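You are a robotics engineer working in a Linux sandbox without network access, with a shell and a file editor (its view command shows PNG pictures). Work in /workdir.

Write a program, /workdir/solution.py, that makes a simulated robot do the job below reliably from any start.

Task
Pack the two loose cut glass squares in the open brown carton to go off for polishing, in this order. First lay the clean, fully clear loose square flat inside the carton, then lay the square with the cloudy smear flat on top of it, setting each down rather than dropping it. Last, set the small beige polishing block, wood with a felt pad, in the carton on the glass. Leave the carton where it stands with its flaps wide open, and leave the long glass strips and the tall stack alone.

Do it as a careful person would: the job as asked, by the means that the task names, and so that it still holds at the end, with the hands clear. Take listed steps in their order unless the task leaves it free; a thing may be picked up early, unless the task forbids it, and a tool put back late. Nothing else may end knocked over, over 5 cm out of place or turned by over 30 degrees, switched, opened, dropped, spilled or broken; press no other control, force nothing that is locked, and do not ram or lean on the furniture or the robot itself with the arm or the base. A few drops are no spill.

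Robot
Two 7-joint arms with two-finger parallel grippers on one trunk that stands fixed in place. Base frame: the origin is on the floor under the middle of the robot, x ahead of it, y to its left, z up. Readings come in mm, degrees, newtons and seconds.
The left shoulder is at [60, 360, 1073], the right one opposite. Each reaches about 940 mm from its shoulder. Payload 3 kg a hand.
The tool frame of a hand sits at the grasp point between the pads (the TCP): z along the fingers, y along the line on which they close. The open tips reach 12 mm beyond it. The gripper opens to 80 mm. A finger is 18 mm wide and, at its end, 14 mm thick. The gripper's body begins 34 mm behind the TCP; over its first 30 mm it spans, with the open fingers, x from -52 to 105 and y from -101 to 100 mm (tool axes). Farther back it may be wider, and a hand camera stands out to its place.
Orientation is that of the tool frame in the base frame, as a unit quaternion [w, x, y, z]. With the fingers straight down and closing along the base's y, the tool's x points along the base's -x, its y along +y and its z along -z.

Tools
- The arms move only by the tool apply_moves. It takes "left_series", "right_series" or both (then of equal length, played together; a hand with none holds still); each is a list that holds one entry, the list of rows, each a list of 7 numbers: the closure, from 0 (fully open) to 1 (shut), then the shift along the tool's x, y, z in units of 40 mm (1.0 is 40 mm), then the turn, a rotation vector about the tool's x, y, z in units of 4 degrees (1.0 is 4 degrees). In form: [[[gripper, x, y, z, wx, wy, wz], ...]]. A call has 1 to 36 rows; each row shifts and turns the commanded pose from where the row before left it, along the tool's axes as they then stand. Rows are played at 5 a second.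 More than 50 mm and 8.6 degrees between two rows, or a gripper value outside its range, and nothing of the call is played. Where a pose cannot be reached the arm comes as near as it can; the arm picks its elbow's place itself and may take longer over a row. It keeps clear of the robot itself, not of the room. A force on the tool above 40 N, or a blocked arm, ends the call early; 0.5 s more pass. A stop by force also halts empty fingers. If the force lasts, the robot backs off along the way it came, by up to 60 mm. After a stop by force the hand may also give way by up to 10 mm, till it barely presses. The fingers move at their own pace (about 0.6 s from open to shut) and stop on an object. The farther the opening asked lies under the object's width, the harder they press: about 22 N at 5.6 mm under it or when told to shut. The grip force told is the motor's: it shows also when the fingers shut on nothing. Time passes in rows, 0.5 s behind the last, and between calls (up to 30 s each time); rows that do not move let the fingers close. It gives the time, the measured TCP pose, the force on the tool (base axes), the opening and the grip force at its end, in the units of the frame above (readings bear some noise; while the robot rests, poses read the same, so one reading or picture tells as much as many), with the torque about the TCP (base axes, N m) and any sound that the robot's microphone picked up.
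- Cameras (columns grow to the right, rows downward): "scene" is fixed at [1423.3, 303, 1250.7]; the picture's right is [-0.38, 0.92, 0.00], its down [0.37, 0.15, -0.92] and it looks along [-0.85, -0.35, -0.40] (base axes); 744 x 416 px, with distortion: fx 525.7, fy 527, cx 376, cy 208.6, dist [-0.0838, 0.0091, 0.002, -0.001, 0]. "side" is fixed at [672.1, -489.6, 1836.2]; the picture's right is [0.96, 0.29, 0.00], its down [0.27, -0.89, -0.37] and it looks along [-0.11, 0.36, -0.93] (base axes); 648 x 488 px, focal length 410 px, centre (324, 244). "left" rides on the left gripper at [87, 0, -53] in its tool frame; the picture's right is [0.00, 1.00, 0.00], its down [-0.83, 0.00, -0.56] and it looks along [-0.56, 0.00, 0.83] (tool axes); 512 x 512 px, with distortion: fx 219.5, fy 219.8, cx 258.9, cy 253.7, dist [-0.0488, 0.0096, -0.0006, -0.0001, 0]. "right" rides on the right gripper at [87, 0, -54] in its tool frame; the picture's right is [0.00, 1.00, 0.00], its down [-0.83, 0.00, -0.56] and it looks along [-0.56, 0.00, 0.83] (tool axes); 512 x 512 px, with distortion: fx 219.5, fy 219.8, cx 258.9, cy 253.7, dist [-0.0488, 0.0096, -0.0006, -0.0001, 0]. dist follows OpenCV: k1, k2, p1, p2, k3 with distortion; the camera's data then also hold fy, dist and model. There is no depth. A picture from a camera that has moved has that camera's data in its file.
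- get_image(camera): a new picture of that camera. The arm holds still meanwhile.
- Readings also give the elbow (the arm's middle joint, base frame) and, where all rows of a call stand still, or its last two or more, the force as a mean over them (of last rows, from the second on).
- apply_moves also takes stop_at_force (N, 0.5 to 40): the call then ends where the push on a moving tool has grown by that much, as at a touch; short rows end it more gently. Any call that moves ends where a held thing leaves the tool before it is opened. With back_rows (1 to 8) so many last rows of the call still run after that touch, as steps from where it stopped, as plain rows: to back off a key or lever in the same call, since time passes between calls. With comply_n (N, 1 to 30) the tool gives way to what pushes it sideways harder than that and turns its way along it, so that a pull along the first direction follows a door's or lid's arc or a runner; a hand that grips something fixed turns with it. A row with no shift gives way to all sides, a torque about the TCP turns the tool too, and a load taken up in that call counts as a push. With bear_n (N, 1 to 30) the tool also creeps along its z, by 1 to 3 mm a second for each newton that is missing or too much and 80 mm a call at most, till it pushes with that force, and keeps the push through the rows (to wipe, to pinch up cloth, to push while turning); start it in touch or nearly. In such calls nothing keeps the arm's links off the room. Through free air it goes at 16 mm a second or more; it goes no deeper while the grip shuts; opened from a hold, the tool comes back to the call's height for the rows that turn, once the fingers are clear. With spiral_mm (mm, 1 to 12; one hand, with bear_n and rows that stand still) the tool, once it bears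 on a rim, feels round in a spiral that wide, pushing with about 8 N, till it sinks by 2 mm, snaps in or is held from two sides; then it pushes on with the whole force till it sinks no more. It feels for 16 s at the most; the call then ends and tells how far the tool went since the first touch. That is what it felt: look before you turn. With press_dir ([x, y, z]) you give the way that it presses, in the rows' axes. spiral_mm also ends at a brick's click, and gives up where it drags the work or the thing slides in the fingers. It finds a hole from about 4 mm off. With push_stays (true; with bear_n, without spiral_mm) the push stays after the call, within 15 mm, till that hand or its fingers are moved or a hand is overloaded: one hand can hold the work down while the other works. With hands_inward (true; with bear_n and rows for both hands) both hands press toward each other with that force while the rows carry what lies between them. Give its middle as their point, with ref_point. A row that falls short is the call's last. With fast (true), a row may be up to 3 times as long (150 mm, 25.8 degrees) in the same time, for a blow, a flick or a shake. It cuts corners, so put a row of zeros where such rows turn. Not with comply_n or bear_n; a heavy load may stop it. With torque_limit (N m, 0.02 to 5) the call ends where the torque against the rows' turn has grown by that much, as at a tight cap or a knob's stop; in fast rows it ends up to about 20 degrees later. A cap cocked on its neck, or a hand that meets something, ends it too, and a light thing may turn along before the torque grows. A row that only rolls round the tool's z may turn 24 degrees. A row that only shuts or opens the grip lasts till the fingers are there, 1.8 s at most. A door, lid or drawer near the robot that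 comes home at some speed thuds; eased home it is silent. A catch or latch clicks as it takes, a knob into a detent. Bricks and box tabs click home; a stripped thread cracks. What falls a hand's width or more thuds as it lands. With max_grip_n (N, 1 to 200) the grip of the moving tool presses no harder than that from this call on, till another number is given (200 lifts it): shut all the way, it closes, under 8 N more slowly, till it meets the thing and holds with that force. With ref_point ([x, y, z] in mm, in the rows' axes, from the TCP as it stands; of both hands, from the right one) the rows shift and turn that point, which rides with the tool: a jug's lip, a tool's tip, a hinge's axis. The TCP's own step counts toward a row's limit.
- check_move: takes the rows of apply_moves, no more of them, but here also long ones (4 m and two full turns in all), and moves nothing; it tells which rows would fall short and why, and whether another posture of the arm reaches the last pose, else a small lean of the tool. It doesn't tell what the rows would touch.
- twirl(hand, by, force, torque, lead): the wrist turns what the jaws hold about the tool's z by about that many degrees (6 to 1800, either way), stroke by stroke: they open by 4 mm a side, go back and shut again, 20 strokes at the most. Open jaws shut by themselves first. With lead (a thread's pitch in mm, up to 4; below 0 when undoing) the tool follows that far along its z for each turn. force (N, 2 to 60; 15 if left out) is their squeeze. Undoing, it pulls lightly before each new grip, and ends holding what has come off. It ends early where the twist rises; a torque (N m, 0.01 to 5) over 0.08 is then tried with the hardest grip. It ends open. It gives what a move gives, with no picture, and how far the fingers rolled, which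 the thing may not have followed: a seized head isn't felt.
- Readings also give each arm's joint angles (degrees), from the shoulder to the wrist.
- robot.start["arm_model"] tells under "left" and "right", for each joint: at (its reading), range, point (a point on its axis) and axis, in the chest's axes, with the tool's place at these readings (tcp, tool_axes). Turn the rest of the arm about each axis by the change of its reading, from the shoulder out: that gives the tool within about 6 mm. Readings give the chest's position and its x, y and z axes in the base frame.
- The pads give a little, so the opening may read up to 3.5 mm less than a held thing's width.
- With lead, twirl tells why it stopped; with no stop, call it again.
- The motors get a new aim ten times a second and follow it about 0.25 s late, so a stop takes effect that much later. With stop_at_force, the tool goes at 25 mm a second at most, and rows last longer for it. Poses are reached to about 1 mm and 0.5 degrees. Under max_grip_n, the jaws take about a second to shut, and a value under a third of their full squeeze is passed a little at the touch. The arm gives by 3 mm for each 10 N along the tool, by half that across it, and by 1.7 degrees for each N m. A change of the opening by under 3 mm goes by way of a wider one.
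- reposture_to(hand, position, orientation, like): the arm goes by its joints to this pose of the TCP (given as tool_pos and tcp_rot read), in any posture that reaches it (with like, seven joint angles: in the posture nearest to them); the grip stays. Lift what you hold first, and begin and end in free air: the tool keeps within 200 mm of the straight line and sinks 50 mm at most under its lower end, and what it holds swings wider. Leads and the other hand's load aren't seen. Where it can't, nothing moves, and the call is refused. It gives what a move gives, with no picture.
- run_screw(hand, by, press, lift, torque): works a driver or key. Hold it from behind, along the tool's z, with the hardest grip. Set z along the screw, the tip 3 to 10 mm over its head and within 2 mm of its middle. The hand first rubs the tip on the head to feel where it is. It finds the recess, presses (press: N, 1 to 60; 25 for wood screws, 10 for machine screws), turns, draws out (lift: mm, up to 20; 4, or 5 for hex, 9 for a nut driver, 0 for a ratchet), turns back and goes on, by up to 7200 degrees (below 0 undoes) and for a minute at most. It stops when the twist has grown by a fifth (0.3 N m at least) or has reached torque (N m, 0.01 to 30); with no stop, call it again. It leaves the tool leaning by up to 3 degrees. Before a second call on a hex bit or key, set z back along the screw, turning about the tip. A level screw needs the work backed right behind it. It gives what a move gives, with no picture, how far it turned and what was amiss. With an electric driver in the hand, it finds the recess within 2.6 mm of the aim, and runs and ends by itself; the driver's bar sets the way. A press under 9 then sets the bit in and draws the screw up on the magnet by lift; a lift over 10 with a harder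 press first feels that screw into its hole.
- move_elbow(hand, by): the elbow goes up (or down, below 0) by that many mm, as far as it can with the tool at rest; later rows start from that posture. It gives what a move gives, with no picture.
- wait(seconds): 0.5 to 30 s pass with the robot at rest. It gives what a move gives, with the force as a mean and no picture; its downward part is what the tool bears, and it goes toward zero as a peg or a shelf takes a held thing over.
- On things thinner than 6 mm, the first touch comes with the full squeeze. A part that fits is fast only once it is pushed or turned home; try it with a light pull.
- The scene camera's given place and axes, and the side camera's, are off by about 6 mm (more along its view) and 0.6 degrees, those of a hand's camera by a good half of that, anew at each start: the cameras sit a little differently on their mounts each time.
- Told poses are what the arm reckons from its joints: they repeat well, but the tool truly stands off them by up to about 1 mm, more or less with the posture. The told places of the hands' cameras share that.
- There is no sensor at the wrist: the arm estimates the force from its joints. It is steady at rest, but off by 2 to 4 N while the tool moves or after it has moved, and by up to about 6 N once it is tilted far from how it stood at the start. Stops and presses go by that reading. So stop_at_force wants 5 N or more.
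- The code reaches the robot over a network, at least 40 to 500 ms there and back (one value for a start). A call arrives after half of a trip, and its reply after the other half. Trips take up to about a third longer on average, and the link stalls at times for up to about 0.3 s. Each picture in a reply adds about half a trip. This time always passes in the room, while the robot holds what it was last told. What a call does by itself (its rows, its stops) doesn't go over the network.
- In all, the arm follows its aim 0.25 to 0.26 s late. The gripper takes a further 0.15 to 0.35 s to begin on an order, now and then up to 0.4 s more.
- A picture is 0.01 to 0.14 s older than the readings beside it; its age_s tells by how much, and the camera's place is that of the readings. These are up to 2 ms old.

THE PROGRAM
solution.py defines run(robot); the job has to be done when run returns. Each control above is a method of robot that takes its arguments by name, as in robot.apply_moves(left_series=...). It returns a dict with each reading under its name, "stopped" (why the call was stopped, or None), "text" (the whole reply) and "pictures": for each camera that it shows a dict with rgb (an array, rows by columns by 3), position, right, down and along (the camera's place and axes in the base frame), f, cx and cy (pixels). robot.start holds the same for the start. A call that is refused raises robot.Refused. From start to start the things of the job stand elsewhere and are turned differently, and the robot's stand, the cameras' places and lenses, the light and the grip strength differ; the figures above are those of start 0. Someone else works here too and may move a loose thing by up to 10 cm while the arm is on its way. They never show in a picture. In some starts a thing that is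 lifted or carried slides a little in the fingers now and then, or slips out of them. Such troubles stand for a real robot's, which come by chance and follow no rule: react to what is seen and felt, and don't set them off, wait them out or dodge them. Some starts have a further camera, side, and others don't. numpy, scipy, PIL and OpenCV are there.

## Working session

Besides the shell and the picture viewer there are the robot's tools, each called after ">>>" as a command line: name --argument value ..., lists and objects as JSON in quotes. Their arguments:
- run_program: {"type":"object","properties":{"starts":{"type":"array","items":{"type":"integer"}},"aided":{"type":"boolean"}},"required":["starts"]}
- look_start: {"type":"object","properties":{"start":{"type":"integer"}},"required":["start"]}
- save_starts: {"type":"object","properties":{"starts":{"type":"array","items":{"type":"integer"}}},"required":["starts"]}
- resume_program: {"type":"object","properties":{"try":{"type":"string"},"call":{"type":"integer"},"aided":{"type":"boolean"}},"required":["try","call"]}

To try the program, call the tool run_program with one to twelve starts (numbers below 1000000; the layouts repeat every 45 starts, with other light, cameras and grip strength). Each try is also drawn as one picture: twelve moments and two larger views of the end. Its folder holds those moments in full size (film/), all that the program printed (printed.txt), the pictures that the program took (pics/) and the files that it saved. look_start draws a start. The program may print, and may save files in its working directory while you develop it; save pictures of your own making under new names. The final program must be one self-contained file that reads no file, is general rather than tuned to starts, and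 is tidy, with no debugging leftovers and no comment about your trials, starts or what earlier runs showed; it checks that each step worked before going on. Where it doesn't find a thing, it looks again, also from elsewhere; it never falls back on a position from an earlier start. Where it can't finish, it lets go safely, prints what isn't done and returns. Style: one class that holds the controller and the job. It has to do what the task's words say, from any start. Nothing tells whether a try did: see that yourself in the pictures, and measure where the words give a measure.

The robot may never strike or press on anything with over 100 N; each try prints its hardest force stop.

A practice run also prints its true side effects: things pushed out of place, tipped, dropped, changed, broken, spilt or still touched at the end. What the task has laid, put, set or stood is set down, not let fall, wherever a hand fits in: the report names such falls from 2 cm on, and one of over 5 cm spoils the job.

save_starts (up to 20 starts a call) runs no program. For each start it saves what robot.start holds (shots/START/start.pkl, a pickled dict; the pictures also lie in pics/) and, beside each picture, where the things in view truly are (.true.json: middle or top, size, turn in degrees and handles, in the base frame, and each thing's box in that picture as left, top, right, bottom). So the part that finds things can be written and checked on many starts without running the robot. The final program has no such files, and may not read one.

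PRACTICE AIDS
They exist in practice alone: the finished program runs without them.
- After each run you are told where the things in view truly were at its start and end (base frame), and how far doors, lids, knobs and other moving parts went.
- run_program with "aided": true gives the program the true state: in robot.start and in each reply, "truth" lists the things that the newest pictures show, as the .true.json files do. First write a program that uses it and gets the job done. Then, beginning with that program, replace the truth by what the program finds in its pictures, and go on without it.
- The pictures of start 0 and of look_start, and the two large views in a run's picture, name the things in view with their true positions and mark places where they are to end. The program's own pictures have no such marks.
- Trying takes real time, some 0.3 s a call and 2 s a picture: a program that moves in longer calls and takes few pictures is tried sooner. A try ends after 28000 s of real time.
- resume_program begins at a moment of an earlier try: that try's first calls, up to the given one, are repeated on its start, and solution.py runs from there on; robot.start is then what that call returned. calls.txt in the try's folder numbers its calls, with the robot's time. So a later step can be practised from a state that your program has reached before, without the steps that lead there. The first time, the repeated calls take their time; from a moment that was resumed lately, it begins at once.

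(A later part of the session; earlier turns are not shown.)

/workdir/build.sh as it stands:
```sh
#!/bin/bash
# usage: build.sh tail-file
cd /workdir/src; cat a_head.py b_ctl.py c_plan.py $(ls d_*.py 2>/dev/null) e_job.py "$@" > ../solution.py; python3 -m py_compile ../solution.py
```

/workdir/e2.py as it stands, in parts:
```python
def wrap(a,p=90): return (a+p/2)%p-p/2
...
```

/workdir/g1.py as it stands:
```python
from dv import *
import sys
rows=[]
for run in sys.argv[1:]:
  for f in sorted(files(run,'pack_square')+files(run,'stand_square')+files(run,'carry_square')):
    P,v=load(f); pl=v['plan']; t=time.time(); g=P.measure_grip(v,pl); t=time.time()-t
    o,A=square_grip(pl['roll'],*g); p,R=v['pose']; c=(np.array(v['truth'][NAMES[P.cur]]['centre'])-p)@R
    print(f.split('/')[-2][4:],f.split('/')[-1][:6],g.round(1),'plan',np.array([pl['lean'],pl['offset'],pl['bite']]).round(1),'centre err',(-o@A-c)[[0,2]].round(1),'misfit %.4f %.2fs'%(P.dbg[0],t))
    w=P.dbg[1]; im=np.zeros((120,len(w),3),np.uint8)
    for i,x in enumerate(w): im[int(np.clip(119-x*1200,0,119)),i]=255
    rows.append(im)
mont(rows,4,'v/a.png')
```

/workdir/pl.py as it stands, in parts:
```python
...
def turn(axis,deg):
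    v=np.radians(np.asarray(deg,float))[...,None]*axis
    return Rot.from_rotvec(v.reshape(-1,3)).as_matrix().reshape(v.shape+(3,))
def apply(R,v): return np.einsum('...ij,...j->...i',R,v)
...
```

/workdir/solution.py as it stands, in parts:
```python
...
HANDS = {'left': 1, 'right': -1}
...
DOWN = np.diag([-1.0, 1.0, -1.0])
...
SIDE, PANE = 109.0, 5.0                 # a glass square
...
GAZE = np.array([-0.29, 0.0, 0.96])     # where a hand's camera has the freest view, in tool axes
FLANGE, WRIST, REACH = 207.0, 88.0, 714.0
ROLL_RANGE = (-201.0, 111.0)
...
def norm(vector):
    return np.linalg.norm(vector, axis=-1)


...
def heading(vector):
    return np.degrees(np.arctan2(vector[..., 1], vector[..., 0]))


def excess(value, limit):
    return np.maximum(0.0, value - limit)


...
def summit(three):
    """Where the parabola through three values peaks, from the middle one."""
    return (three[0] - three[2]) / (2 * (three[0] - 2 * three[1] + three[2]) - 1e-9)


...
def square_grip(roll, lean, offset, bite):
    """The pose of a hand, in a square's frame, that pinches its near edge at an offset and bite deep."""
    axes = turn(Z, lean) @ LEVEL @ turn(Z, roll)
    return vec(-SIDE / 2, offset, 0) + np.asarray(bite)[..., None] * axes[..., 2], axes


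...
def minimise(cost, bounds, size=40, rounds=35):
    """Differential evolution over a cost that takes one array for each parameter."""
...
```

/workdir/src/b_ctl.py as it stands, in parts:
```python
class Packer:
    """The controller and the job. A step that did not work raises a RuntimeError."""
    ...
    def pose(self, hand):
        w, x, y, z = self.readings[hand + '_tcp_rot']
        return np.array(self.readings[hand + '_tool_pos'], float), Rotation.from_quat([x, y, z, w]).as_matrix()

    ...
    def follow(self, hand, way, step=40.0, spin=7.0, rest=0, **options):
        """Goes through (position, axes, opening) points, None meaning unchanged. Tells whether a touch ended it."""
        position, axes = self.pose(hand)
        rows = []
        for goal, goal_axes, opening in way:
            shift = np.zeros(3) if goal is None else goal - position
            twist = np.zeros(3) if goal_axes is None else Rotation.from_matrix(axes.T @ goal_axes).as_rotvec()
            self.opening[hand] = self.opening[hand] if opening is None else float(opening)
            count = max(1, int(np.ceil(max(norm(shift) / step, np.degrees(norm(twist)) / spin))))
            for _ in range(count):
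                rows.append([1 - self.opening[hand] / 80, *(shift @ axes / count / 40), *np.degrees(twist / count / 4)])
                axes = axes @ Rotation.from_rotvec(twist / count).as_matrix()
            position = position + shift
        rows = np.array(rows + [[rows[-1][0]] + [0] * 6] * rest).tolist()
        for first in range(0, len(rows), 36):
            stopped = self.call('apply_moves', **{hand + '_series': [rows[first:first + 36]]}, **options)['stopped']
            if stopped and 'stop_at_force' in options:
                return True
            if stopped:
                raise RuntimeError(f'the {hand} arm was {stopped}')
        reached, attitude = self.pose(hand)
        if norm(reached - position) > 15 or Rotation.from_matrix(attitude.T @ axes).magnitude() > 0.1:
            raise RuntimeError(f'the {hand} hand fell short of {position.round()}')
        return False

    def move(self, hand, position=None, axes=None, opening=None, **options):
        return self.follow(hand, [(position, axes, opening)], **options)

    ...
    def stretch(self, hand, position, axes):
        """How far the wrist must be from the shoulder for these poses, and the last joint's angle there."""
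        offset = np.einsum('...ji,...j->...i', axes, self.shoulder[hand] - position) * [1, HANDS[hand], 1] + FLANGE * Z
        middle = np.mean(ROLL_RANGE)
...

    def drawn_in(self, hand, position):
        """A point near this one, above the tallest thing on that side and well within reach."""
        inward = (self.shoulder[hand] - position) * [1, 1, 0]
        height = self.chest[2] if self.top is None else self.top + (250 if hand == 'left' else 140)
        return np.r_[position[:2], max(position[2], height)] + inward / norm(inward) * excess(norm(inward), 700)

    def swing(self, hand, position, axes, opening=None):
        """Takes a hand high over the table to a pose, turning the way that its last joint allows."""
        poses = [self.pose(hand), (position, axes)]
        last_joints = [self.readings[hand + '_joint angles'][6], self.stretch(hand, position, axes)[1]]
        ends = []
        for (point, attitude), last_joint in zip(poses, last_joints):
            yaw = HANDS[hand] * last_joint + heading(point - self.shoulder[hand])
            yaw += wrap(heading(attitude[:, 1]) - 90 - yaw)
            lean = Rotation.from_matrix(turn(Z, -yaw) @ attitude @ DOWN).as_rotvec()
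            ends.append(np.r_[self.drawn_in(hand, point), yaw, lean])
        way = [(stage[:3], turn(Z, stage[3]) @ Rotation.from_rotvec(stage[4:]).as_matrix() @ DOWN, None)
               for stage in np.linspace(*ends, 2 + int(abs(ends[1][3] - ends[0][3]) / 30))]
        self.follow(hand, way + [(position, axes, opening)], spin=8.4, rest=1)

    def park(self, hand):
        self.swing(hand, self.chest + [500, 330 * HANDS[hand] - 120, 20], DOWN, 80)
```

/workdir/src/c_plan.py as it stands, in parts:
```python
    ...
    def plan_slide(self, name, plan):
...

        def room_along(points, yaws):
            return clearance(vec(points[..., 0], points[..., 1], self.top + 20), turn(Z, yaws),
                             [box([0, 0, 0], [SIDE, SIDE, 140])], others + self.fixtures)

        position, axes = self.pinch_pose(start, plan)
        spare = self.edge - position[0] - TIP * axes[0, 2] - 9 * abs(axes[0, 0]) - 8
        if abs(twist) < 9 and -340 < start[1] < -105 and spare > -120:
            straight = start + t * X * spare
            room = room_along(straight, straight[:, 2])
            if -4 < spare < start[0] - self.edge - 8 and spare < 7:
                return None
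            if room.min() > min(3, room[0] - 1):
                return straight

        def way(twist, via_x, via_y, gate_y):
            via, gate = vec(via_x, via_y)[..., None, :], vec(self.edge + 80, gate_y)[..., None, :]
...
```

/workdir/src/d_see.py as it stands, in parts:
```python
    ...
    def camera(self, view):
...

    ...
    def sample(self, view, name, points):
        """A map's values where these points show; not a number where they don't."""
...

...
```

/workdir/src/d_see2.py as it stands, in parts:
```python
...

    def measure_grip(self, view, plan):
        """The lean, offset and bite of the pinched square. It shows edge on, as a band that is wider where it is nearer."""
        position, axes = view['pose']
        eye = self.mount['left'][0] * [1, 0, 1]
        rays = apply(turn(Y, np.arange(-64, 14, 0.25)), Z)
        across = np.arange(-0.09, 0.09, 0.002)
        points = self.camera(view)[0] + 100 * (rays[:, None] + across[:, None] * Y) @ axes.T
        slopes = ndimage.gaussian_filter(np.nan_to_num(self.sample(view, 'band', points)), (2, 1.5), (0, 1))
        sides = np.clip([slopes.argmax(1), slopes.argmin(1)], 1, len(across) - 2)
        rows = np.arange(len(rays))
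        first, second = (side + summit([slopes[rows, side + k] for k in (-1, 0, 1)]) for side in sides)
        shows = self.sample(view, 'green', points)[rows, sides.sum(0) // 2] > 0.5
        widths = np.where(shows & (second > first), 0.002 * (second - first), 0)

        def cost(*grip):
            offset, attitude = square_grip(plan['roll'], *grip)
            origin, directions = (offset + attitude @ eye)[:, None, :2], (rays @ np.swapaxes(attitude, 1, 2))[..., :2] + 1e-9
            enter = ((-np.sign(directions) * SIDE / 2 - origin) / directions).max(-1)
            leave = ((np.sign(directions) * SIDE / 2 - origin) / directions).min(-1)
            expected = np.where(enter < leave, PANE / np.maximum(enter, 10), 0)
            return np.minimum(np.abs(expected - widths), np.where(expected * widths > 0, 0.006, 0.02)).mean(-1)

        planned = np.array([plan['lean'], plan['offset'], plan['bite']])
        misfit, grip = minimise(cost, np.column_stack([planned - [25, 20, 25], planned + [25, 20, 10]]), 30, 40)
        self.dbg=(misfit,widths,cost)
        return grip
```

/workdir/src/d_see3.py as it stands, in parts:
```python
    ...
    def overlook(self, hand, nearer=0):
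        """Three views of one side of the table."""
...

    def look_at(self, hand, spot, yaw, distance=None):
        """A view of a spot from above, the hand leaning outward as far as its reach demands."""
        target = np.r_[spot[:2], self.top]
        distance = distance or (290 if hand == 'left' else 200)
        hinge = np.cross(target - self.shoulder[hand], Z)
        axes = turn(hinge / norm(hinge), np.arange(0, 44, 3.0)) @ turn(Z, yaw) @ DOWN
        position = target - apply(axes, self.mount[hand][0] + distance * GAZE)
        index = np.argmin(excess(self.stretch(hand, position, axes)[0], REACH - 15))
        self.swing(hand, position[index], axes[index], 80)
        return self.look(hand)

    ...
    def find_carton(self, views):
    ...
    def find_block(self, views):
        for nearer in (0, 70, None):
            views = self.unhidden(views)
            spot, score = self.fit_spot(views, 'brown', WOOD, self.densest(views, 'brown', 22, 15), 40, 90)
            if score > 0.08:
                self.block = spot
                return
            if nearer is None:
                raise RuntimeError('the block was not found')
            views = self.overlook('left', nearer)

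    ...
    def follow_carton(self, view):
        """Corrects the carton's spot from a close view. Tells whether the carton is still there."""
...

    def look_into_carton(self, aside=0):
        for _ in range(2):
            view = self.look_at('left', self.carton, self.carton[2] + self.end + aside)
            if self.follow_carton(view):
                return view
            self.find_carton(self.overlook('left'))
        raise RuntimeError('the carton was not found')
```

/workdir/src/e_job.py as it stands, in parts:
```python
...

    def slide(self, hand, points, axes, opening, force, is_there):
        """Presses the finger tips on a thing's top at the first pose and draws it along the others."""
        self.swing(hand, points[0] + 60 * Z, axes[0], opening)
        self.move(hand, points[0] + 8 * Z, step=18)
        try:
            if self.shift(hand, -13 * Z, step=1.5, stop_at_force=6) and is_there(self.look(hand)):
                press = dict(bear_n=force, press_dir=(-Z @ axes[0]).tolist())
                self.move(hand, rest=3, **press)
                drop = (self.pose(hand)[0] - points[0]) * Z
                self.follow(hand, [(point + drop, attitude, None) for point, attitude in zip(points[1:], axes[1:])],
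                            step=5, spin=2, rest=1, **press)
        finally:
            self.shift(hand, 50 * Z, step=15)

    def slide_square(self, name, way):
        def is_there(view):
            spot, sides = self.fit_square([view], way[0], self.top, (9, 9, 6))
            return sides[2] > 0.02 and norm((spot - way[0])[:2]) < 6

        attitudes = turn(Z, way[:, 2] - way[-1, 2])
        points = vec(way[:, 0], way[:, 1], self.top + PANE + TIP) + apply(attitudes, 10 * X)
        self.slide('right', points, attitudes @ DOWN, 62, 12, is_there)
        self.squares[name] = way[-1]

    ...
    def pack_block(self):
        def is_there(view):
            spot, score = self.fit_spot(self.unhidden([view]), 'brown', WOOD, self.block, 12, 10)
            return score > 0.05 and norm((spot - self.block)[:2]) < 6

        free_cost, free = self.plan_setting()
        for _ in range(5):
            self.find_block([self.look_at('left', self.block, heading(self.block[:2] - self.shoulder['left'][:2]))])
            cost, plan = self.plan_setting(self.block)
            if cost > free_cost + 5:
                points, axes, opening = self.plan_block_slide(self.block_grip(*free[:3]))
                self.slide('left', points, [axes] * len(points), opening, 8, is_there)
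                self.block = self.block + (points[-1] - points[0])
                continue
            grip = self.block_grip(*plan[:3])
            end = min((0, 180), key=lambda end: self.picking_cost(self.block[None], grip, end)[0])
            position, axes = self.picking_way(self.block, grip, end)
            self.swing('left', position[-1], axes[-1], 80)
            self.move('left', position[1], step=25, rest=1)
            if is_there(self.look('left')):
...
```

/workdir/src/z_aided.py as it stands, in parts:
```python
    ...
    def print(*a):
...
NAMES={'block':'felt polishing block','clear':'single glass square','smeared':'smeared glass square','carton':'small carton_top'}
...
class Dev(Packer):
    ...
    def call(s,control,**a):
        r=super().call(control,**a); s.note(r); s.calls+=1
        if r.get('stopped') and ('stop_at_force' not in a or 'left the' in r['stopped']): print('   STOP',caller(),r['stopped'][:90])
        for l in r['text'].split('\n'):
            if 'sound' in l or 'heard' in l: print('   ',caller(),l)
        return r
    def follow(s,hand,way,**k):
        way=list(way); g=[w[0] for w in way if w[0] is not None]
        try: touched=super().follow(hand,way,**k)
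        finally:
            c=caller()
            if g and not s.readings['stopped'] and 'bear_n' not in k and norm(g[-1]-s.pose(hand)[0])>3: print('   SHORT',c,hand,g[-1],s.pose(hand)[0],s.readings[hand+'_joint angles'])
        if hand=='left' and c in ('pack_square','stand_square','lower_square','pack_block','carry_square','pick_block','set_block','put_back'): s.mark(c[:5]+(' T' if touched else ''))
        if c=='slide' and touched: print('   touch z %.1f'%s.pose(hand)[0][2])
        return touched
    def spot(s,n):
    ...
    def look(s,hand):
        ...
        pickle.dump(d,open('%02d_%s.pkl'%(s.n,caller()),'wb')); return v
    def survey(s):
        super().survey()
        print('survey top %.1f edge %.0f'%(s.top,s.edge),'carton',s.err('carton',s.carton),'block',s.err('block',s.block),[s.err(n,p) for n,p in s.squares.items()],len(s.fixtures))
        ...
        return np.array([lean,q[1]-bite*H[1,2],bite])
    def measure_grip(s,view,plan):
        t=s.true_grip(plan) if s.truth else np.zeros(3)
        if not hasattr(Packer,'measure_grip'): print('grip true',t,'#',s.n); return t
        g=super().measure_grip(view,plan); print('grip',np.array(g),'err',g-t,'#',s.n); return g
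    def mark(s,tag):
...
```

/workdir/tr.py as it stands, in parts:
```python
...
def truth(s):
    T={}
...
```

```bash
cd /workdir; python3 - <<'EOF'
def sub(f,a,b):
    s=open(f).read(); assert a in s,(f,a); open(f,'w').write(s.replace(a,b))
def between(f,a,b,new):
    s=open(f).read(); i=s.index(a); j=s.index(b,i) if b else len(s); open(f,'w').write(s[:i]+new+s[j:])
f='src/b_ctl.py'
between(f,"        position, axes = self.pose(hand)\n        rows = []","    def move(",'''        position, axes = self.pose(hand)
        rows, poses = [], []
        for goal, goal_axes, opening in list(way) + [(None, None, None)] * rest:
            shift = np.zeros(3) if goal is None else goal - position
            twist = np.zeros(3) if goal_axes is None else Rotation.from_matrix(axes.T @ goal_axes).as_rotvec()
            self.opening[hand] = self.opening[hand] if opening is None else float(opening)
            count = max(1, int(np.ceil(max(norm(shift) / step, np.degrees(norm(twist)) / spin))))
            for _ in range(count):
                rows.append(np.r_[1 - self.opening[hand] / 80, shift @ axes / count / 40, np.degrees(twist / count / 4)].tolist())
                position, axes = position + shift / count, axes @ Rotation.from_rotvec(twist / count).as_matrix()
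                poses.append((position, axes))
        for first in range(0, len(rows), 36):
            stopped = self.call('apply_moves', **{hand + '_series': [rows[first:first + 36]]}, **options)['stopped']
            if stopped and 'stop_at_force' in options:
                return True
            if stopped:
                raise RuntimeError(f'the {hand} arm was {stopped}')
            (position, axes), (reached, attitude) = poses[:first + 36][-1], self.pose(hand)
            if norm(reached - position) > 15 or Rotation.from_matrix(attitude.T @ axes).magnitude() > 0.1:
                raise RuntimeError(f'the {hand} hand fell short of {position.round()}')
        return False

''')
between(f,"    def drawn_in(","    def swing(",'''    def drawn_in(self, hand, position, axes):
        """A point near this one, above the tallest thing on that side and well within reach."""
        height = self.chest[2] if self.top is None else self.top + (250 if hand == 'left' else 140)
        position = np.r_[position[:2], max(position[2], height)]
        inward = (self.shoulder[hand] - position) * [1, 1, 0]
        return position + 1.1 * inward / norm(inward) * excess(self.stretch(hand, position, axes)[0], REACH - 30)

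''')
between(f,"            ends.append(np.r_[self.drawn_in","    def park(",'''            ends.append(np.r_[point, yaw, lean])
        way = []
        for stage in np.linspace(*ends, 2 + int(abs(ends[1][3] - ends[0][3]) / 25)):
            attitude = turn(Z, stage[3]) @ Rotation.from_rotvec(stage[4:]).as_matrix() @ DOWN
            way.append((self.drawn_in(hand, stage[:3], attitude), attitude, None))
        self.follow(hand, way + [(position, axes, opening)], spin=8.4, rest=1)

''')
f='src/d_see3.py'
between(f,"    def look_at(","    def survey(",'''    def bearing(self, hand, spot):
        return heading(spot[:2] - self.shoulder[hand][:2])

    def look_at(self, hand, spot, yaw):
        """A view of a spot from above, looking along yaw. The hand leans outward as far as its reach demands."""
        bearing = self.bearing(hand, spot)
        last_joint = np.clip(wrap(HANDS[hand] * (yaw - bearing) + 45) - 45, ROLL_RANGE[0] + 20, ROLL_RANGE[1] - 20)
        axes = turn(Z, bearing) @ turn(Y, -np.arange(0, 44, 3.0)) @ turn(Z, HANDS[hand] * last_joint) @ DOWN
        position = np.r_[spot[:2], self.top] - apply(axes, self.mount[hand][0] + (300 if hand == 'left' else 200) * GAZE)
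        index = np.argmin(excess(self.stretch(hand, position, axes)[0], REACH - 15))
        self.swing(hand, position[index], axes[index], 80)
        return self.look(hand)

''')
sub(f,"            if score > 0.08:\n                self.block","            if score > 0.04:\n                self.block")
between(f,"    def look_into_carton(",None,'''    def look_into_carton(self, aside=0):
        for _ in range(2):
            far = norm(self.carton[:2] - self.shoulder['left'][:2]) > 790
            yaw = self.bearing('left', self.carton) - 170 if far else self.carton[2] + self.end
            view = self.look_at('left', self.carton, yaw + aside)
            if self.follow_carton(view):
                return view
            self.find_carton(self.overlook('left'))
        raise RuntimeError('the carton was not found')
''')
f='src/e_job.py'
between(f,"    def slide(","    def slide_square(",'''    def slide(self, hand, points, axes, opening, depth, is_there):
        """Sets the finger tips on a thing's top at the first pose and draws it along the others, aiming depth deeper."""
        self.swing(hand, points[0] + 60 * Z, axes[0], opening)
        self.move(hand, points[0] + 8 * Z, step=18)
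        try:
            if self.shift(hand, -13 * Z, step=1.5, stop_at_force=6) and is_there(self.look(hand)):
                drop = (self.pose(hand)[0] - points[0] - depth) * Z
                self.follow(hand, [(points[0] + drop, None, None)] + [(point + drop, attitude, None) for point, attitude in zip(points, axes)],
                            step=6, spin=2, rest=1)
        finally:
            self.shift(hand, 55 * Z, step=15)

''')
sub(f,"62, 12, is_there","62, 6, is_there")
sub(f,"opening, 8, is_there","opening, 4, is_there")
sub(f,"self.look_at('left', self.block, heading(self.block[:2] - self.shoulder['left'][:2]))","self.look_at('left', self.block, heading(self.carton - self.block))")
sub('src/c_plan.py',"straight = start + t * X * spare","straight = start + t * X * (spare + 2 * np.sign(spare))")
f='src/d_see2.py'
between(f,"    def measure_grip(",None,'''    def measure_grip(self, view, plan):
        """The lean, offset and bite of the pinched square. It shows edge on, as a band that is wider where it is nearer."""
        position, axes = view['pose']
        eye = self.mount['left'][0] * [1, 0, 1]
        rays = apply(turn(Y, np.arange(-np.degrees(np.arctan2(eye[0] - 22, -34 - eye[2])), 14, 0.25)), Z)
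        across = np.arange(-0.09, 0.09, 0.002)
        points = self.camera(view)[0] + 100 * (rays[:, None] + across[:, None] * Y) @ axes.T
        slopes = ndimage.gaussian_filter(np.nan_to_num(self.sample(view, 'band', points)), (2, 1.5), (0, 1))
        sides = np.clip([slopes.argmax(1), slopes.argmin(1)], 1, len(across) - 2)
        rows = np.arange(len(rays))
        first, second = (side + summit([slopes[rows, side + k] for k in (-1, 0, 1)]) for side in sides)
        green = np.nan_to_num(self.sample(view, 'green', points))
        middle = np.median(sides.sum(0)[40:160] // 2).astype(int)
        runs, _ = ndimage.label(ndimage.median_filter(green[:, middle - 3:middle + 4].mean(1), 5) > 0.5)
        widths = np.where((runs == runs[90]) & (runs > 0), 0.002 * np.maximum(second - first, 1), 0)

        def cost(*grip):
            offset, attitude = square_grip(plan['roll'], *grip)
            origin, directions = (offset + attitude @ eye)[:, None, :2], (rays @ np.swapaxes(attitude, 1, 2))[..., :2] + 1e-9
            enter = ((-np.sign(directions) * SIDE / 2 - origin) / directions).max(-1)
            leave = ((np.sign(directions) * SIDE / 2 - origin) / directions).min(-1)
            expected = np.where(enter < leave, PANE / np.maximum(enter, 10), 0)
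            return np.minimum(np.abs(expected - widths), np.where(expected * widths > 0, 0.006, 0.02)).mean(-1)

        planned = np.array([plan['lean'], plan['offset'], plan['bite']])
        misfit, grip = minimise(cost, np.column_stack([planned - [25, 20, 25], planned + [25, 20, 10]]), 30, 40)
        self.dbg=(misfit,widths,cost)
        return grip
''')
f='src/z_aided.py'
sub(f,"        if c=='slide' and touched: print('   touch z %.1f'%s.pose(hand)[0][2])","        if c=='slide' and (touched or k.get('spin')==2): print('   touch' if touched else '   drag','z %.1f'%s.pose(hand)[0][2],s.readings[hand+'_contact_force'])")
sub(f,"and 'bear_n' not in k and","and c!='slide' and")
sub(f,"g=super().measure_grip(view,plan); print('grip',np.array(g),'err',g-t,'#',s.n); return g","""g=super().measure_grip(view,plan); o,A=square_grip(plan['roll'],*g); p,R=s.pose('left')
        print('grip',np.array(g),'centre err',(-o@A-(np.array(s.truth[NAMES[s.cur]]['centre'])-p)@R)[[0,2]] if s.truth else '','misfit %.1f'%(1e4*s.dbg[0]),'#',s.n); return g""")
sub(f,"        for l in r['text'].split('\\n'):\n            if 'sound' in l or 'heard' in l:","        for l in r['text'].split('\\n'):\n            if 'sound' in l or 'heard' in l or 'out of reach' in l:")
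EOF
./build.sh z_none.py; python3 g1.py 017_start47 017_start71; ./build.sh z_aided.py
```

```text
start47 17_pac [ 0.6 -0.7 15.8] plan [ 0.6 -0.3 14. ] centre err [-0.3 -0.9] misfit 0.0007 0.06s
start47 18_sta [ 1.6 -0.7 16.7] plan [ 0.6 -0.3 14. ] centre err [-1.9 -2.3] misfit 0.0007 0.05s
start47 19_sta [ 0.2 -0.7 15.7] plan [ 0.2 -1.3 14.4] centre err [ 0.2 -1.6] misfit 0.0006 0.05s
start47 28_pac [ 0.9 -0.5 16.4] plan [ 0.3 -0.5 14. ] centre err [ 0.1 -0.4] misfit 0.0004 0.05s
start47 29_sta [ 1.5 -0.4 17.1] plan [ 0.3 -0.5 14. ] centre err [ 0.1 -1.8] misfit 0.0007 0.05s
start47 30_sta [ 0.9 -0.8 16.4] plan [ 2.2 -1.  15.3] centre err [ 0.8 -1.6] misfit 0.0007 0.05s
start71 15_pac [-21.   28.8  11.3] plan [-17.6  28.4  11. ] centre err [-4.   1.3] misfit 0.0011 0.05s
start71 16_sta [-20.8  28.4  12.9] plan [-17.6  28.4  11. ] centre err [-4.5 -0.8] misfit 0.0012 0.06s
start71 17_sta [-22.   29.1  13.3] plan [-18.1  30.1  12.2] centre err [-4.2 -0.9] misfit 0.0011 0.06s
```

>>> run_program --starts '[45,71,77,59,66,78]' --aided true

```text
start 45: the program ran to its end; ended at 154 s after 79 calls; force stops 1, the hardest at 40 N; side effects: none; picture: runs/019_start45/film.png
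truly, at the start (base frame, mm): single glass square middle [614.0, -262.0, 802.0], turned -36.0 degrees; small carton top [863.0, 113.0, 804.0], turned 36.0 degrees; smeared glass square middle [564.0, -499.0, 802.0], turned -70.0 degrees; felt polishing block middle [734.0, 287.0, 815.0], turned 80.0 degrees; carton back flap middle [806.0, 191.0, 886.0], turned to 150.0 degrees (shut 0.0, open 150.0); first square of the single glass strip middle [552.0, -47.0, 802.0], turned -91.0 degrees; second square of the single glass strip middle [661.0, -49.0, 802.0], turned -91.0 degrees; small carton middle [863.0, 113.0, 835.0], turned 36.0 degrees; third square of the single glass strip middle [770.0, -51.0, 802.0], turned -91.0 degrees; first square of the left glass strip middle [806.0, -388.0, 802.0], turned -90.0 degrees; carton front flap middle [920.0, 35.0, 886.0], turned to 150.0 degrees (shut 0.0, open 150.0)
truly, at the end (base frame, mm): single glass square middle [878.0, 121.0, 806.0], turned 36.0 degrees; small carton top [864.0, 114.0, 804.0], turned 36.0 degrees; smeared glass square middle [565.0, -498.0, 802.0], turned -70.0 degrees; felt polishing block middle [734.0, 287.0, 815.0], turned 80.0 degrees; first square of the middle glass strip middle [806.0, -498.0, 802.0], turned -90.0 degrees; first square of the left glass strip middle [806.0, -388.0, 802.0], turned -90.0 degrees; first square of the right glass strip middle [807.0, -608.0, 802.0], turned -90.0 degrees; second square of the middle glass strip middle [915.0, -497.0, 802.0], turned -90.0 degrees; second square of the left glass strip middle [915.0, -388.0, 802.0], turned -90.0 degrees; first square of the short glass strip middle [824.0, -751.0, 802.0], turned -91.0 degrees; second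 square of the right glass strip middle [916.0, -607.0, 802.0], turned -90.0 degrees; carton back flap middle [808.0, 192.0, 886.0], turned to 150.0 degrees (shut 0.0, open 150.0); first square of the single glass strip middle [552.0, -47.0, 802.0], turned -91.0 degrees; second square of the single glass strip middle [661.0, -49.0, 802.0], turned -91.0 degrees; second square of the short glass strip middle [933.0, -753.0, 802.0], turned -91.0 degrees
truly, parts that move: carton back flap turns from 0 (shut) to 150 (open) degrees: 150 at the start, 150 to 150 on the way, 150 at the end; carton front flap turns from 0 (shut) to 150 (open) degrees: 150 at the start, 150 to 150 on the way, 150 at the end
not done: the right arm was stopped in row 5 (right hand): the force on the tool passed its limit at 40 N (the readings are from after the stop); the commanded pose is now the measured one

start 71: the program ran to its end; ended at 161 s after 72 calls; force stops 1, the hardest at 40 N; side effects: none; picture: runs/019_start71/film.png
truly, at the start (base frame, mm): single glass square middle [787.0, -167.0, 802.0], turned 117.0 degrees; small carton top [946.0, 251.0, 804.0], turned -109.0 degrees; smeared glass square middle [587.0, -360.0, 802.0], turned 92.0 degrees; felt polishing block middle [788.0, 291.0, 815.0], turned 128.0 degrees; first square of the left glass strip middle [806.0, -338.0, 802.0], turned -90.0 degrees; carton front flap middle [855.0, 283.0, 886.0], turned to 150.0 degrees (shut 0.0, open 150.0); first square of the single glass strip middle [552.0, 3.0, 802.0], turned -91.0 degrees; second square of the single glass strip middle [661.0, 1.0, 802.0], turned -91.0 degrees; first square of the middle glass strip middle [806.0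, -448.0, 802.0], turned -90.0 degrees; third square of the single glass strip middle [770.0, -1.0, 802.0], turned -91.0 degrees; second square of the left glass strip middle [915.0, -338.0, 802.0], turned -90.0 degrees; first square of the right glass strip middle [807.0, -558.0, 802.0], turned -90.0 degrees
truly, at the end (base frame, mm): single glass square middle [957.0, 265.0, 806.0], turned 160.0 degrees; small carton top [947.0, 253.0, 804.0], turned -110.0 degrees; smeared glass square middle [583.0, -291.0, 802.0], turned 97.0 degrees; felt polishing block middle [788.0, 291.0, 815.0], turned 128.0 degrees; first square of the left glass strip middle [806.0, -338.0, 802.0], turned -90.0 degrees; first square of the middle glass strip middle [806.0, -448.0, 802.0], turned -90.0 degrees; first square of the single glass strip middle [552.0, 3.0, 802.0], turned -91.0 degrees; second square of the single glass strip middle [661.0, 1.0, 802.0], turned -91.0 degrees; second square of the left glass strip middle [915.0, -338.0, 802.0], turned -90.0 degrees; third square of the single glass strip middle [770.0, -1.0, 802.0], turned -91.0 degrees; first square of the right glass strip middle [807.0, -558.0, 802.0], turned -90.0 degrees; second square of the middle glass strip middle [915.0, -447.0, 802.0], turned -90.0 degrees; fourth square of the single glass strip middle [879.0, -2.0, 802.0], turned -91.0 degrees; carton front flap middle [856.0, 286.0, 886.0], turned to 150.0 degrees (shut 0.0, open 150.0); second square of the right glass strip middle [916.0, -557.0, 802.0], turned -90.0 degrees; third square of the left glass strip middle [1024.0, -337.0, 802.0], turned -90.0 degrees
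truly, parts that move: carton front flap turns from 0 (shut) to 150 (open) degrees: 150 at the start, 150 to 150 on the way, 150 at the end; carton back flap turns from 0 (shut) to 150 (open) degrees: 150 at the start, 150 to 150 on the way, 150 at the end
not done: the right arm was stopped in row 19 (right hand): the force on the tool passed its limit at 40 N (the readings are from after the stop); the commanded pose is now the measured one

start 77: the program ran to its end; ended at 101 s after 50 calls; force stops 0; side effects: square is still touched; picture: runs/019_start77/film.png
truly, at the start (base frame, mm): single glass square middle [669.0, -166.0, 802.0], turned 136.0 degrees; small carton top [724.0, 372.0, 804.0], turned 86.0 degrees; smeared glass square middle [582.0, -383.0, 802.0], turned 76.0 degrees; felt polishing block middle [875.0, 388.0, 815.0], turned -127.0 degrees; first square of the single glass strip middle [502.0, 3.0, 802.0], turned -91.0 degrees; second square of the single glass strip middle [611.0, 1.0, 802.0], turned -91.0 degrees; carton back flap middle [628.0, 378.0, 886.0], turned to 150.0 degrees (shut 0.0, open 150.0); third square of the single glass strip middle [720.0, -1.0, 802.0], turned -91.0 degrees; first square of the left glass strip middle [756.0, -338.0, 802.0], turned -90.0 degrees; fourth square of the single glass strip middle [829.0, -2.0, 802.0], turned -91.0 degrees; first square of the middle glass strip middle [756.0, -448.0, 802.0], turned -90.0 degrees; small carton middle [724.0, 372.0, 835.0], turned 86.0 degrees; second square of the left glass strip middle [865.0, -338.0, 802.0], turned -90.0 degrees
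truly, at the end (base frame, mm): single glass square middle [679.0, 388.0, 927.0], turned -52.0 degrees; small carton top [724.0, 372.0, 804.0], turned 87.0 degrees; smeared glass square middle [582.0, -383.0, 802.0], turned 76.0 degrees; felt polishing block middle [875.0, 388.0, 815.0], turned -127.0 degrees; carton back flap middle [628.0, 378.0, 886.0], turned to 150.0 degrees (shut 0.0, open 150.0); small carton middle [724.0, 372.0, 835.0], turned 87.0 degrees; carton front flap middle [820.0, 366.0, 886.0], turned to 150.0 degrees (shut 0.0, open 150.0); stacked glass square middle [874.0, 664.0, 953.0], turned -89.0 degrees; stacked glass square middle [872.0, 665.0, 938.0], turned -89.0 degrees; stacked glass square middle [872.0, 665.0, 923.0], turned -89.0 degrees; stacked glass square middle [874.0, 665.0, 948.0], turned -89.0 degrees; stacked glass square middle [873.0, 665.0, 933.0], turned -89.0 degrees; stacked glass square middle [874.0, 665.0, 943.0], turned -89.0 degrees; stacked glass square middle [874.0, 666.0, 958.0], turned -90.0 degrees; top square of the stack middle [875.0, 665.0, 973.0], turned -89.0 degrees; tenth square from the top of the stack middle [874.0, 665.0, 928.0], turned -89.0 degrees
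truly, parts that move: carton back flap turns from 0 (shut) to 150 (open) degrees: 150 at the start, 150 to 150 on the way, 150 at the end; carton front flap turns from 0 (shut) to 150 (open) degrees: 150 at the start, 150 to 150 on the way, 150 at the end
not done: the square met the rim

start 59: the program ran to its end; ended at 226 s after 95 calls; force stops 0; side effects: smeared is still touched; picture: runs/019_start59/film.png
truly, at the start (base frame, mm): single glass square middle [730.0, -138.0, 802.0], turned -86.0 degrees; small carton top [966.0, 296.0, 804.0], turned -18.0 degrees; smeared glass square middle [675.0, -409.0, 802.0], turned -149.0 degrees; felt polishing block middle [885.0, 452.0, 815.0], turned 59.0 degrees; first square of the single glass strip middle [553.0, 53.0, 802.0], turned -91.0 degrees; second square of the single glass strip middle [661.0, 51.0, 802.0], turned -91.0 degrees; first square of the left glass strip middle [806.0, -288.0, 802.0], turned -90.0 degrees; third square of the single glass strip middle [770.0, 49.0, 802.0], turned -91.0 degrees
truly, at the end (base frame, mm): single glass square middle [983.0, 293.0, 806.0], turned -107.0 degrees; small carton top [967.0, 294.0, 804.0], turned -16.0 degrees; smeared glass square middle [961.0, 283.0, 925.0], turned 165.0 degrees; felt polishing block middle [885.0, 452.0, 815.0], turned 59.0 degrees; carton front flap middle [940.0, 201.0, 886.0], turned to 150.0 degrees (shut 0.0, open 150.0); small carton middle [967.0, 294.0, 835.0], turned -16.0 degrees; carton back flap middle [995.0, 386.0, 886.0], turned to 150.0 degrees (shut 0.0, open 150.0); fourth square of the single glass strip middle [879.0, 48.0, 802.0], turned -91.0 degrees; fifth square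 of the single glass strip middle [988.0, 46.0, 802.0], turned -91.0 degrees; third square of the single glass strip middle [770.0, 49.0, 802.0], turned -91.0 degrees; sixth square of the single glass strip middle [1097.0, 44.0, 802.0], turned -91.0 degrees; second square of the single glass strip middle [661.0, 51.0, 802.0], turned -91.0 degrees; seventh square of the single glass strip middle [1206.0, 43.0, 802.0], turned -91.0 degrees; first square of the middle glass strip middle [806.0, -398.0, 802.0], turned -90.0 degrees; first square of the right glass strip middle [807.0, -508.0, 802.0], turned -90.0 degrees; stacked glass square middle [924.0, 714.0, 953.0], turned -89.0 degrees
truly, parts that move: carton front flap turns from 0 (shut) to 150 (open) degrees: 150 at the start, 150 to 150 on the way, 150 at the end; carton back flap turns from 0 (shut) to 150 (open) degrees: 150 at the start, 150 to 150 on the way, 150 at the end
not done: the square met the rim

start 66: the program ran to its end; ended at 125 s after 55 calls; force stops 0; side effects: square is still touched; picture: runs/019_start66/film.png
truly, at the start (base frame, mm): single glass square middle [605.0, -219.0, 802.0], turned 35.0 degrees; small carton top [929.0, 244.0, 804.0], turned -133.0 degrees; smeared glass square middle [676.0, -448.0, 802.0], turned -57.0 degrees; felt polishing block middle [708.0, 344.0, 815.0], turned -86.0 degrees; carton front flap middle [858.0, 309.0, 886.0], turned to 150.0 degrees (shut 0.0, open 150.0); first square of the single glass strip middle [552.0, 3.0, 802.0], turned -91.0 degrees; second square of the single glass strip middle [661.0, 1.0, 802.0], turned -91.0 degrees; first square of the left glass strip middle [806.0, -338.0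, 802.0], turned -90.0 degrees; third square of the single glass strip middle [770.0, -1.0, 802.0], turned -91.0 degrees; small carton middle [929.0, 244.0, 835.0], turned -133.0 degrees; first square of the middle glass strip middle [806.0, -448.0, 802.0], turned -90.0 degrees
truly, at the end (base frame, mm): single glass square middle [935.0, 252.0, 946.0], turned 48.0 degrees; small carton top [929.0, 244.0, 804.0], turned -133.0 degrees; smeared glass square middle [676.0, -448.0, 802.0], turned -57.0 degrees; felt polishing block middle [708.0, 344.0, 815.0], turned -86.0 degrees; carton front flap middle [858.0, 309.0, 886.0], turned to 150.0 degrees (shut 0.0, open 150.0); carton back flap middle [1000.0, 178.0, 886.0], turned to 150.0 degrees (shut 0.0, open 150.0); small carton middle [929.0, 244.0, 835.0], turned -133.0 degrees; fourth square of the single glass strip middle [879.0, -2.0, 802.0], turned -91.0 degrees; fifth square of the single glass strip middle [988.0, -4.0, 802.0], turned -91.0 degrees; third square of the single glass strip middle [770.0, -1.0, 802.0], turned -91.0 degrees; sixth square of the single glass strip middle [1097.0, -6.0, 802.0], turned -91.0 degrees; second square of the single glass strip middle [661.0, 1.0, 802.0], turned -91.0 degrees; stacked glass square middle [924.0, 664.0, 953.0], turned -89.0 degrees; stacked glass square middle [927.0, 665.0, 968.0], turned -90.0 degrees; top square of the stack middle [925.0, 665.0, 973.0], turned -89.0 degrees; stacked glass square middle [924.0, 665.0, 948.0], turned -89.0 degrees
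truly, parts that move: carton front flap turns from 0 (shut) to 150 (open) degrees: 150 at the start, 150 to 150 on the way, 150 at the end; carton back flap turns from 0 (shut) to 150 (open) degrees: 150 at the start, 150 to 150 on the way, 150 at the end
not done: the carton is not where it was

start 78: the program ran to its end; ended at 311 s after 134 calls; force stops 0; side effects: none; picture: runs/019_start78/film.png
truly, at the start (base frame, mm): single glass square middle [754.0, -185.0, 802.0], turned 121.0 degrees; small carton top [944.0, 169.0, 804.0], turned -80.0 degrees; smeared glass square middle [595.0, -409.0, 802.0], turned -116.0 degrees; felt polishing block middle [763.0, 182.0, 815.0], turned -78.0 degrees; first square of the single glass strip middle [552.0, -47.0, 802.0], turned -91.0 degrees; second square of the single glass strip middle [661.0, -49.0, 802.0], turned -91.0 degrees; carton front flap middle [849.0, 152.0, 886.0], turned to 150.0 degrees (shut 0.0, open 150.0); first square of the left glass strip middle [806.0, -388.0, 802.0], turned -90.0 degrees; first square of the middle glass strip middle [806.0, -498.0, 802.0], turned -90.0 degrees; third square of the single glass strip middle [770.0, -51.0, 802.0], turned -91.0 degrees
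truly, at the end (base frame, mm): single glass square middle [947.0, 151.0, 806.0], turned 101.0 degrees; small carton top [943.0, 167.0, 804.0], turned -79.0 degrees; smeared glass square middle [948.0, 152.0, 811.0], turned -169.0 degrees; felt polishing block middle [929.0, 175.0, 829.0], turned 10.0 degrees; first square of the single glass strip middle [552.0, -47.0, 802.0], turned -91.0 degrees; carton front flap middle [849.0, 148.0, 886.0], turned to 150.0 degrees (shut 0.0, open 150.0); second square of the single glass strip middle [661.0, -49.0, 802.0], turned -91.0 degrees; first square of the middle glass strip middle [806.0, -498.0, 802.0], turned -90.0 degrees; first square of the left glass strip middle [806.0, -388.0, 802.0], turned -90.0 degrees
truly, parts that move: carton front flap turns from 0 (shut) to 150 (open) degrees: 150 at the start, 150 to 150 on the way, 150 at the end; carton back flap turns from 0 (shut) to 150 (open) degrees: 150 at the start, 150 to 150 on the way, 150 at the end
```

```bash
cd /workdir; for s in 45 71; do echo == $s; grep -E "touch|drag|STOP|^square|grip|^plan" runs/019_start$s/log.txt | cut -c1-130; done; for s in 77 59 66; do echo == $s; tail -12 runs/019_start$s/log.txt | cut -c1-150; done; echo == 78;  grep -E "grip|^plan|fit|setting|SHORT|reach" runs/019_start78/log.txt | cut -c1-130
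```

```text
== 45
plan 28.9 [36.2  0.   0.1 -0.  13.1 61.9 63.3 26.5 49.3  0.1]
square clear [ 614.1 -262.9   53.7] err [ 0.1 -0.9 -0.3] expected [ 614.2 -263.    53.7] # 10
   touch z 817.3 [-2.5, 0.6, 2.4]
   drag z 817.3 [4.3, 1.8, 11.5]
square clear [ 585.7 -215.8   70. ] err [ 0.7 -0.8  0. ] expected [ 580.  -199.9   79.9] # 12
   touch z 817.2 [-1.0, -0.1, 0.5]
   drag z 817.2 [0.8, -1.1, 12.7]
square clear [ 580.6 -200.8   79. ] err [ 0.6 -0.8 -0. ] expected [ 580.  -200.1   79.9] # 14
   touch z 817.1 [-1.1, 1.1, -0.1]
   drag z 817.0 [1.2, 0.5, 12.8]
square clear [ 517.1 -200.8   79. ] err [ 1.1 -0.8  0. ] expected [ 517.1 -200.8   79. ] # 16
grip [ 0.4 -0.1 13.6] centre err [-0.3  0.1] misfit 20.5 # 17
grip [-0.1  0.1 13.3] centre err [-0.8  0.8] misfit 19.1 # 18
plan 28.6 [35.9  0.  -0.1  0.1 13.3 62.  63.4 26.4 50.9  0.1]
grip [-1.5 -0.1 12.9] centre err [2.2 1.2] misfit 26.6 # 19
plan 26.8 [35.7  0.   0.1  1.2 14.  59.7 64.  24.6 45.3  0. ]
square smeared [ 563.6 -499.9   20. ] err [-0.4 -0.9 -0. ] expected [ 564.2 -499.4   20.3] # 23
   touch z 817.3 [0.1, 1.9, 3.4]
   STOP slide stopped in row 5 (right hand): the force on the tool passed its limit at 40 N (the reading
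== 71
plan 36.1 [ 70.7 180.  -18.2  27.9  13.9  65.5  63.4  30.4  43.2   0.1]
square clear [ 787.6 -167.3   27.3] err [ 0.6 -0.3  0.3] expected [ 787.3 -167.    27.2] # 10
   touch z 816.6 [0.5, -0.2, 0.7]
   drag z 816.8 [5.9, 1.2, 11.0]
square clear [ 580.4 -200.8    9.2] err [0.4 0.2 0.2] expected [ 580.  -200.     8.2] # 12
   touch z 816.7 [-0.1, 0.5, 2.0]
   drag z 816.9 [4.3, -0.8, 12.4]
square clear [ 523.  -200.6    8.9] err [ 1.   0.4 -0.1] expected [ 521.2 -200.8    9.2] # 14
grip [-25.6  29.8  15.8] centre err [-7.   0.6] misfit 12.9 # 15
grip [-23.1  26.9  15.1] centre err [-5.9 -0.4] misfit 13.9 # 16
plan 38.2 [ 70.8 180.  -23.1  26.9  15.1  67.6  64.   35.   45.3   0. ]
grip [-25.2  29.7  17. ] centre err [-5.5 -0.9] misfit 10.8 # 17
plan 32.2 [ 69.8 180.  -18.2  26.6  13.8  63.7  64.   26.1  52.    0. ]
square smeared [ 587.3 -360.3    2.5] err [ 0.3 -0.3  0.5] expected [ 588.  -361.3    2.6] # 21
   touch z 816.7 [-0.7, 0.4, -0.3]
   STOP slide stopped in row 19 (right hand): the force on the tool passed its limit at 40 N (the readin
== 77
pack_   t 87 inhand [ 1.   0.6 40.8] yaw 166.0 tilt 0 [819.0, 824.0] carton [-0.7 -0.4 -0.3] op 4.8 st 506
pack_   t 89 inhand [ 1.1  0.1 40.7] yaw 166.0 tilt 22 [825.0, 870.0] carton [-0.7 -0.4 -0.3] op 4.8 st 494
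grip [25.4 19.4 24. ] centre err [-42.  -23.7] misfit 90.1 # 15
pack_   t 95 inhand [ 2.6 -0.3 41.8] yaw -94.0 tilt 56 [901.0, 995.0] carton [-0.7 -0.4 -0.3] op 4.8 st 586
   fit carton follow_carton 0.13 [ 3.8 -0.2  0.4] # 16
grip [25.4 19.4 24. ] centre err [-43.4 -24.3] misfit 90.1 # 16
plan 35.7 [86.4  0.  25.4 19.4 24.  68.  64.  34.4 42.9  0. ]
stand   t 97 inhand [ 2.  -0.  41.1] yaw -53.0 tilt 56 [865.0, 988.0] carton [-3.8  0.2 -0.4] op 4.8 st 654
stand T t 99 inhand [ 2.2 -0.7 41.2] yaw -47.0 tilt 64 [834.0, 966.0] carton [-10.8   1.2   0.6] op 4.8 st 650
stand   t 100 inhand [ 1.9 -0.3 40.8] yaw -52.0 tilt 57 [864.0, 989.0] carton [-3.8  0.2  0.6] op 4.8 st 654
not done: the square met the rim
end t 100.5 calls 50
== 59
pack_   t 210 inhand [21.9 -0.1 48.5] yaw 174.0 tilt 0 [821.0, 826.0] carton [0.7 1.3 0.3] op 4.8 st 631
pack_   t 212 inhand [21.1 -0.1 48.3] yaw 174.0 tilt 22 [825.0, 871.0] carton [0.7 1.3 0.3] op 4.8 st 622
grip [  0.3 -21.6   6.9] centre err [ 0.2 -0.6] misfit 5.6 # 26
pack_   t 219 inhand [21.3  0.7 47.5] yaw 164.0 tilt 39 [910.0, 983.0] carton [0.7 1.3 0.3] op 4.8 st 654
   fit carton follow_carton 0.14 [ -5.5 -11.4   1.5] # 27
grip [  0.2 -21.5   7.4] centre err [ 0. -1.] misfit 10.8 # 27
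plan 29.5 [-14.5   0.    0.2 -21.5   7.4  52.5  60.8  25.8  18.6   2.9]
stand   t 222 inhand [22.2  1.  47.8] yaw 165.0 tilt 41 [889.0, 964.0] carton [ 5.5 11.4 -1.5] op 4.8 st 654
stand T t 224 inhand [21.8  0.4 47.9] yaw 165.0 tilt 46 [869.0, 951.0] carton [ 5.5 11.4 -1.5] op 4.8 st 676
stand   t 226 inhand [21.3  0.2 48.2] yaw 165.0 tilt 41 [887.0, 962.0] carton [ 5.5 11.4 -1.5] op 4.8 st 653
not done: the square met the rim
end t 225.5 calls 95
== 66
square clear [ 578.7 -201.     4.4] err [0.7 0.  0.4] expected [ 580.  -200.3   -0.6] # 14
   touch z 817.0 [0.2, -0.1, 1.3]
   there [ 1.5  5.3  6.3 13.4] [ 1.4  0.8 -0.1] # 15
   drag z 816.9 [1.3, -1.4, 13.3]
square clear [ 519.8 -202.1    3.9] err [ 0.8 -0.1 -0.1] expected [ 519.9 -201.     4.4] # 16
pack_   t 115 inhand [18.1  0.7 44.4] yaw 4.0 tilt 0 [819.0, 824.0] carton [-0.  -0.9 -0.1] op 4.8 st 537
pack_   t 117 inhand [18.6  1.3 44.6] yaw 4.0 tilt 22 [824.0, 870.0] carton [-0.  -0.9 -0.1] op 4.8 st 523
grip [-11.1  27.2  13.7] centre err [-2.4  0.4] misfit 11.0 # 17
pack_   t 124 inhand [18.1  0.7 45.4] yaw 48.0 tilt 52 [901.0, 991.0] carton [-0.  -0.9 -0.1] op 4.8 st 673
   fit carton follow_carton 0.09 [-1.7  3.  -0. ] # 18
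not done: the carton is not where it was
end t 124.0 calls 55
== 78
   fit carton find_carton 0.15 [-0.4 -0.6  0.6] # 6
   fit block find_block 0.34 [ 0.6 -0.4  0.1] # 6
   fit carton follow_carton 0.31 [-1.  -0.   0.3] # 9
plan 38.5 [-79.7   0.   18.3 -27.9   5.6  61.6  63.4  30.5  42.2   1. ]
grip [ 18.7 -27.4   6.9] centre err [-0.2 -0. ] misfit 6.7 # 15
   fit carton follow_carton 0.31 [-1.5 -0.1  0.3] # 16
grip [ 18.1 -28.    8.2] centre err [ 0.3 -1.4] misfit 11.3 # 16
plan 35.7 [-79.7   0.   18.1 -28.    8.2  61.7  63.8  30.1  44.    5.4]
grip [ 17.6 -27.6   8.7] centre err [ 0.2 -2. ] misfit 6.2 # 17
   fit carton follow_carton 0.30 [-0.7 -0.7  0.2] # 18
   fit carton follow_carton 0.35 [-0.4 -0.4  0.4] # 19
   fit carton follow_carton 0.30 [-1.8  0.1  0.2] # 20
plan 32.6 [-78.8   0.   14.7 -30.2   5.1  58.4  64.   24.7  46.7   0. ]
grip [ 14.8 -29.9   6.3] centre err [-0.3 -0.4] misfit 5.3 # 26
   fit carton follow_carton 0.29 [-0.5 -0.2  0.2] # 27
grip [ 14.6 -30.3   7.1] centre err [-0.1 -0.6] misfit 13.6 # 27
plan 29.8 [-78.8   0.   14.6 -30.3   7.1  57.6  62.3  25.2  45.6   4. ]
grip [ 14.9 -30.1   6.9] centre err [-0.9 -1.1] misfit 9.4 # 28
   fit carton follow_carton 0.30 [-0.4 -0.9  0.3] # 29
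   fit carton follow_carton 0.34 [-0.6 -0.9  0.2] # 30
setting 22.1 None [-32.    1.5 -29.7 -12.8 -12.2  90.    9.8  -0.3  -0.   -0.5]
   fit block find_block 0.44 [ 0.9 -0.3 -0.5] # 31
setting 32.4 [763.9 181.7 -78.5] [ 32.    5.6  50.   -8.5   3.1 244.9 -25.5   0.   -2.1  -0.2]
   fit block is_there 0.25 [ 4.7  1.4 -0.6] # 32
   fit block find_block 0.42 [ 0.5 -0.6  0.2] # 33
setting 22.5 [752.5 194.4 -77.8] [-32.    1.  -30.5 -12.3 -12.1  89.9  10.1   0.1  -0.4  -0.7]
   fit block is_there 0.45 [ 0.9 -5.2 -0.2] # 34
   fit carton follow_carton 0.34 [-0.1 -0.7  0.2] # 38
   fit carton follow_carton 0.38 [-0.  -0.8  0.3] # 39
```

```bash
cd /workdir; tail -9 runs/019_start45/calls.txt; cat > src/z_t2.py <<'EOF'

import pickle
np.set_printoptions(precision=1, suppress=True, linewidth=220)
def run(robot):
    P=Packer(robot); P.top=800.; P.opening['right']=62
    def sq():
        r=P.call('get_image',camera='right'); t=[x for x in r['truth'] if x['name']=='smeared glass square'][0]; return np.array([*t['centre'][:2],t['yaw']])
    P.move('right',np.array([560,-499,900.]),DOWN)
    for yaw,op,d,step,depth in [(0,62,(0,60),6,6),(0,62,(0,60),3,6),(0,62,(0,-60),6,6),(0,62,(40,0),6,6),(90,62,(0,60),6,6),(90,62,(0,-60),6,6),(90,62,(-40,0),6,6),(45,62,(0,60),6,6),(0,20,(0,60),6,6),(0,62,(0,-60),6,3),(0,62,(0,60),6,3)]:
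        a=sq(); P.move('right',np.r_[a[:2],850],turn(Z,yaw)@DOWN,op); P.move('right',np.r_[a[:2],822],step=15); P.shift('right',-8*Z,step=1.5,stop_at_force=6)
        p=P.pose('right')[0]-depth*Z
        try: P.follow('right',[(p,None,None),(p+[*d,0],None,None)],step=step); r='ok'
        except RuntimeError as e: r=str(e)[18:36]
        R=P.readings; print(yaw,op,d,step,depth,r,'F',R['right_contact_force'],'T',R['right_ft_torque'],'op',R['right_opening'],end=' ')
        P.shift('right',70*Z); print('moved',sq()-a)
EOF
./build.sh z_t2.py
```

```text
71 142.4 s apply_moves
72 144.6 s apply_moves
73 144.7 s get_image
74 147.3 s apply_moves
75 148.5 s apply_moves
76 150.7 s apply_moves
77 150.8 s get_image
78 152.4 s apply_moves
79 153.8 s apply_moves
```

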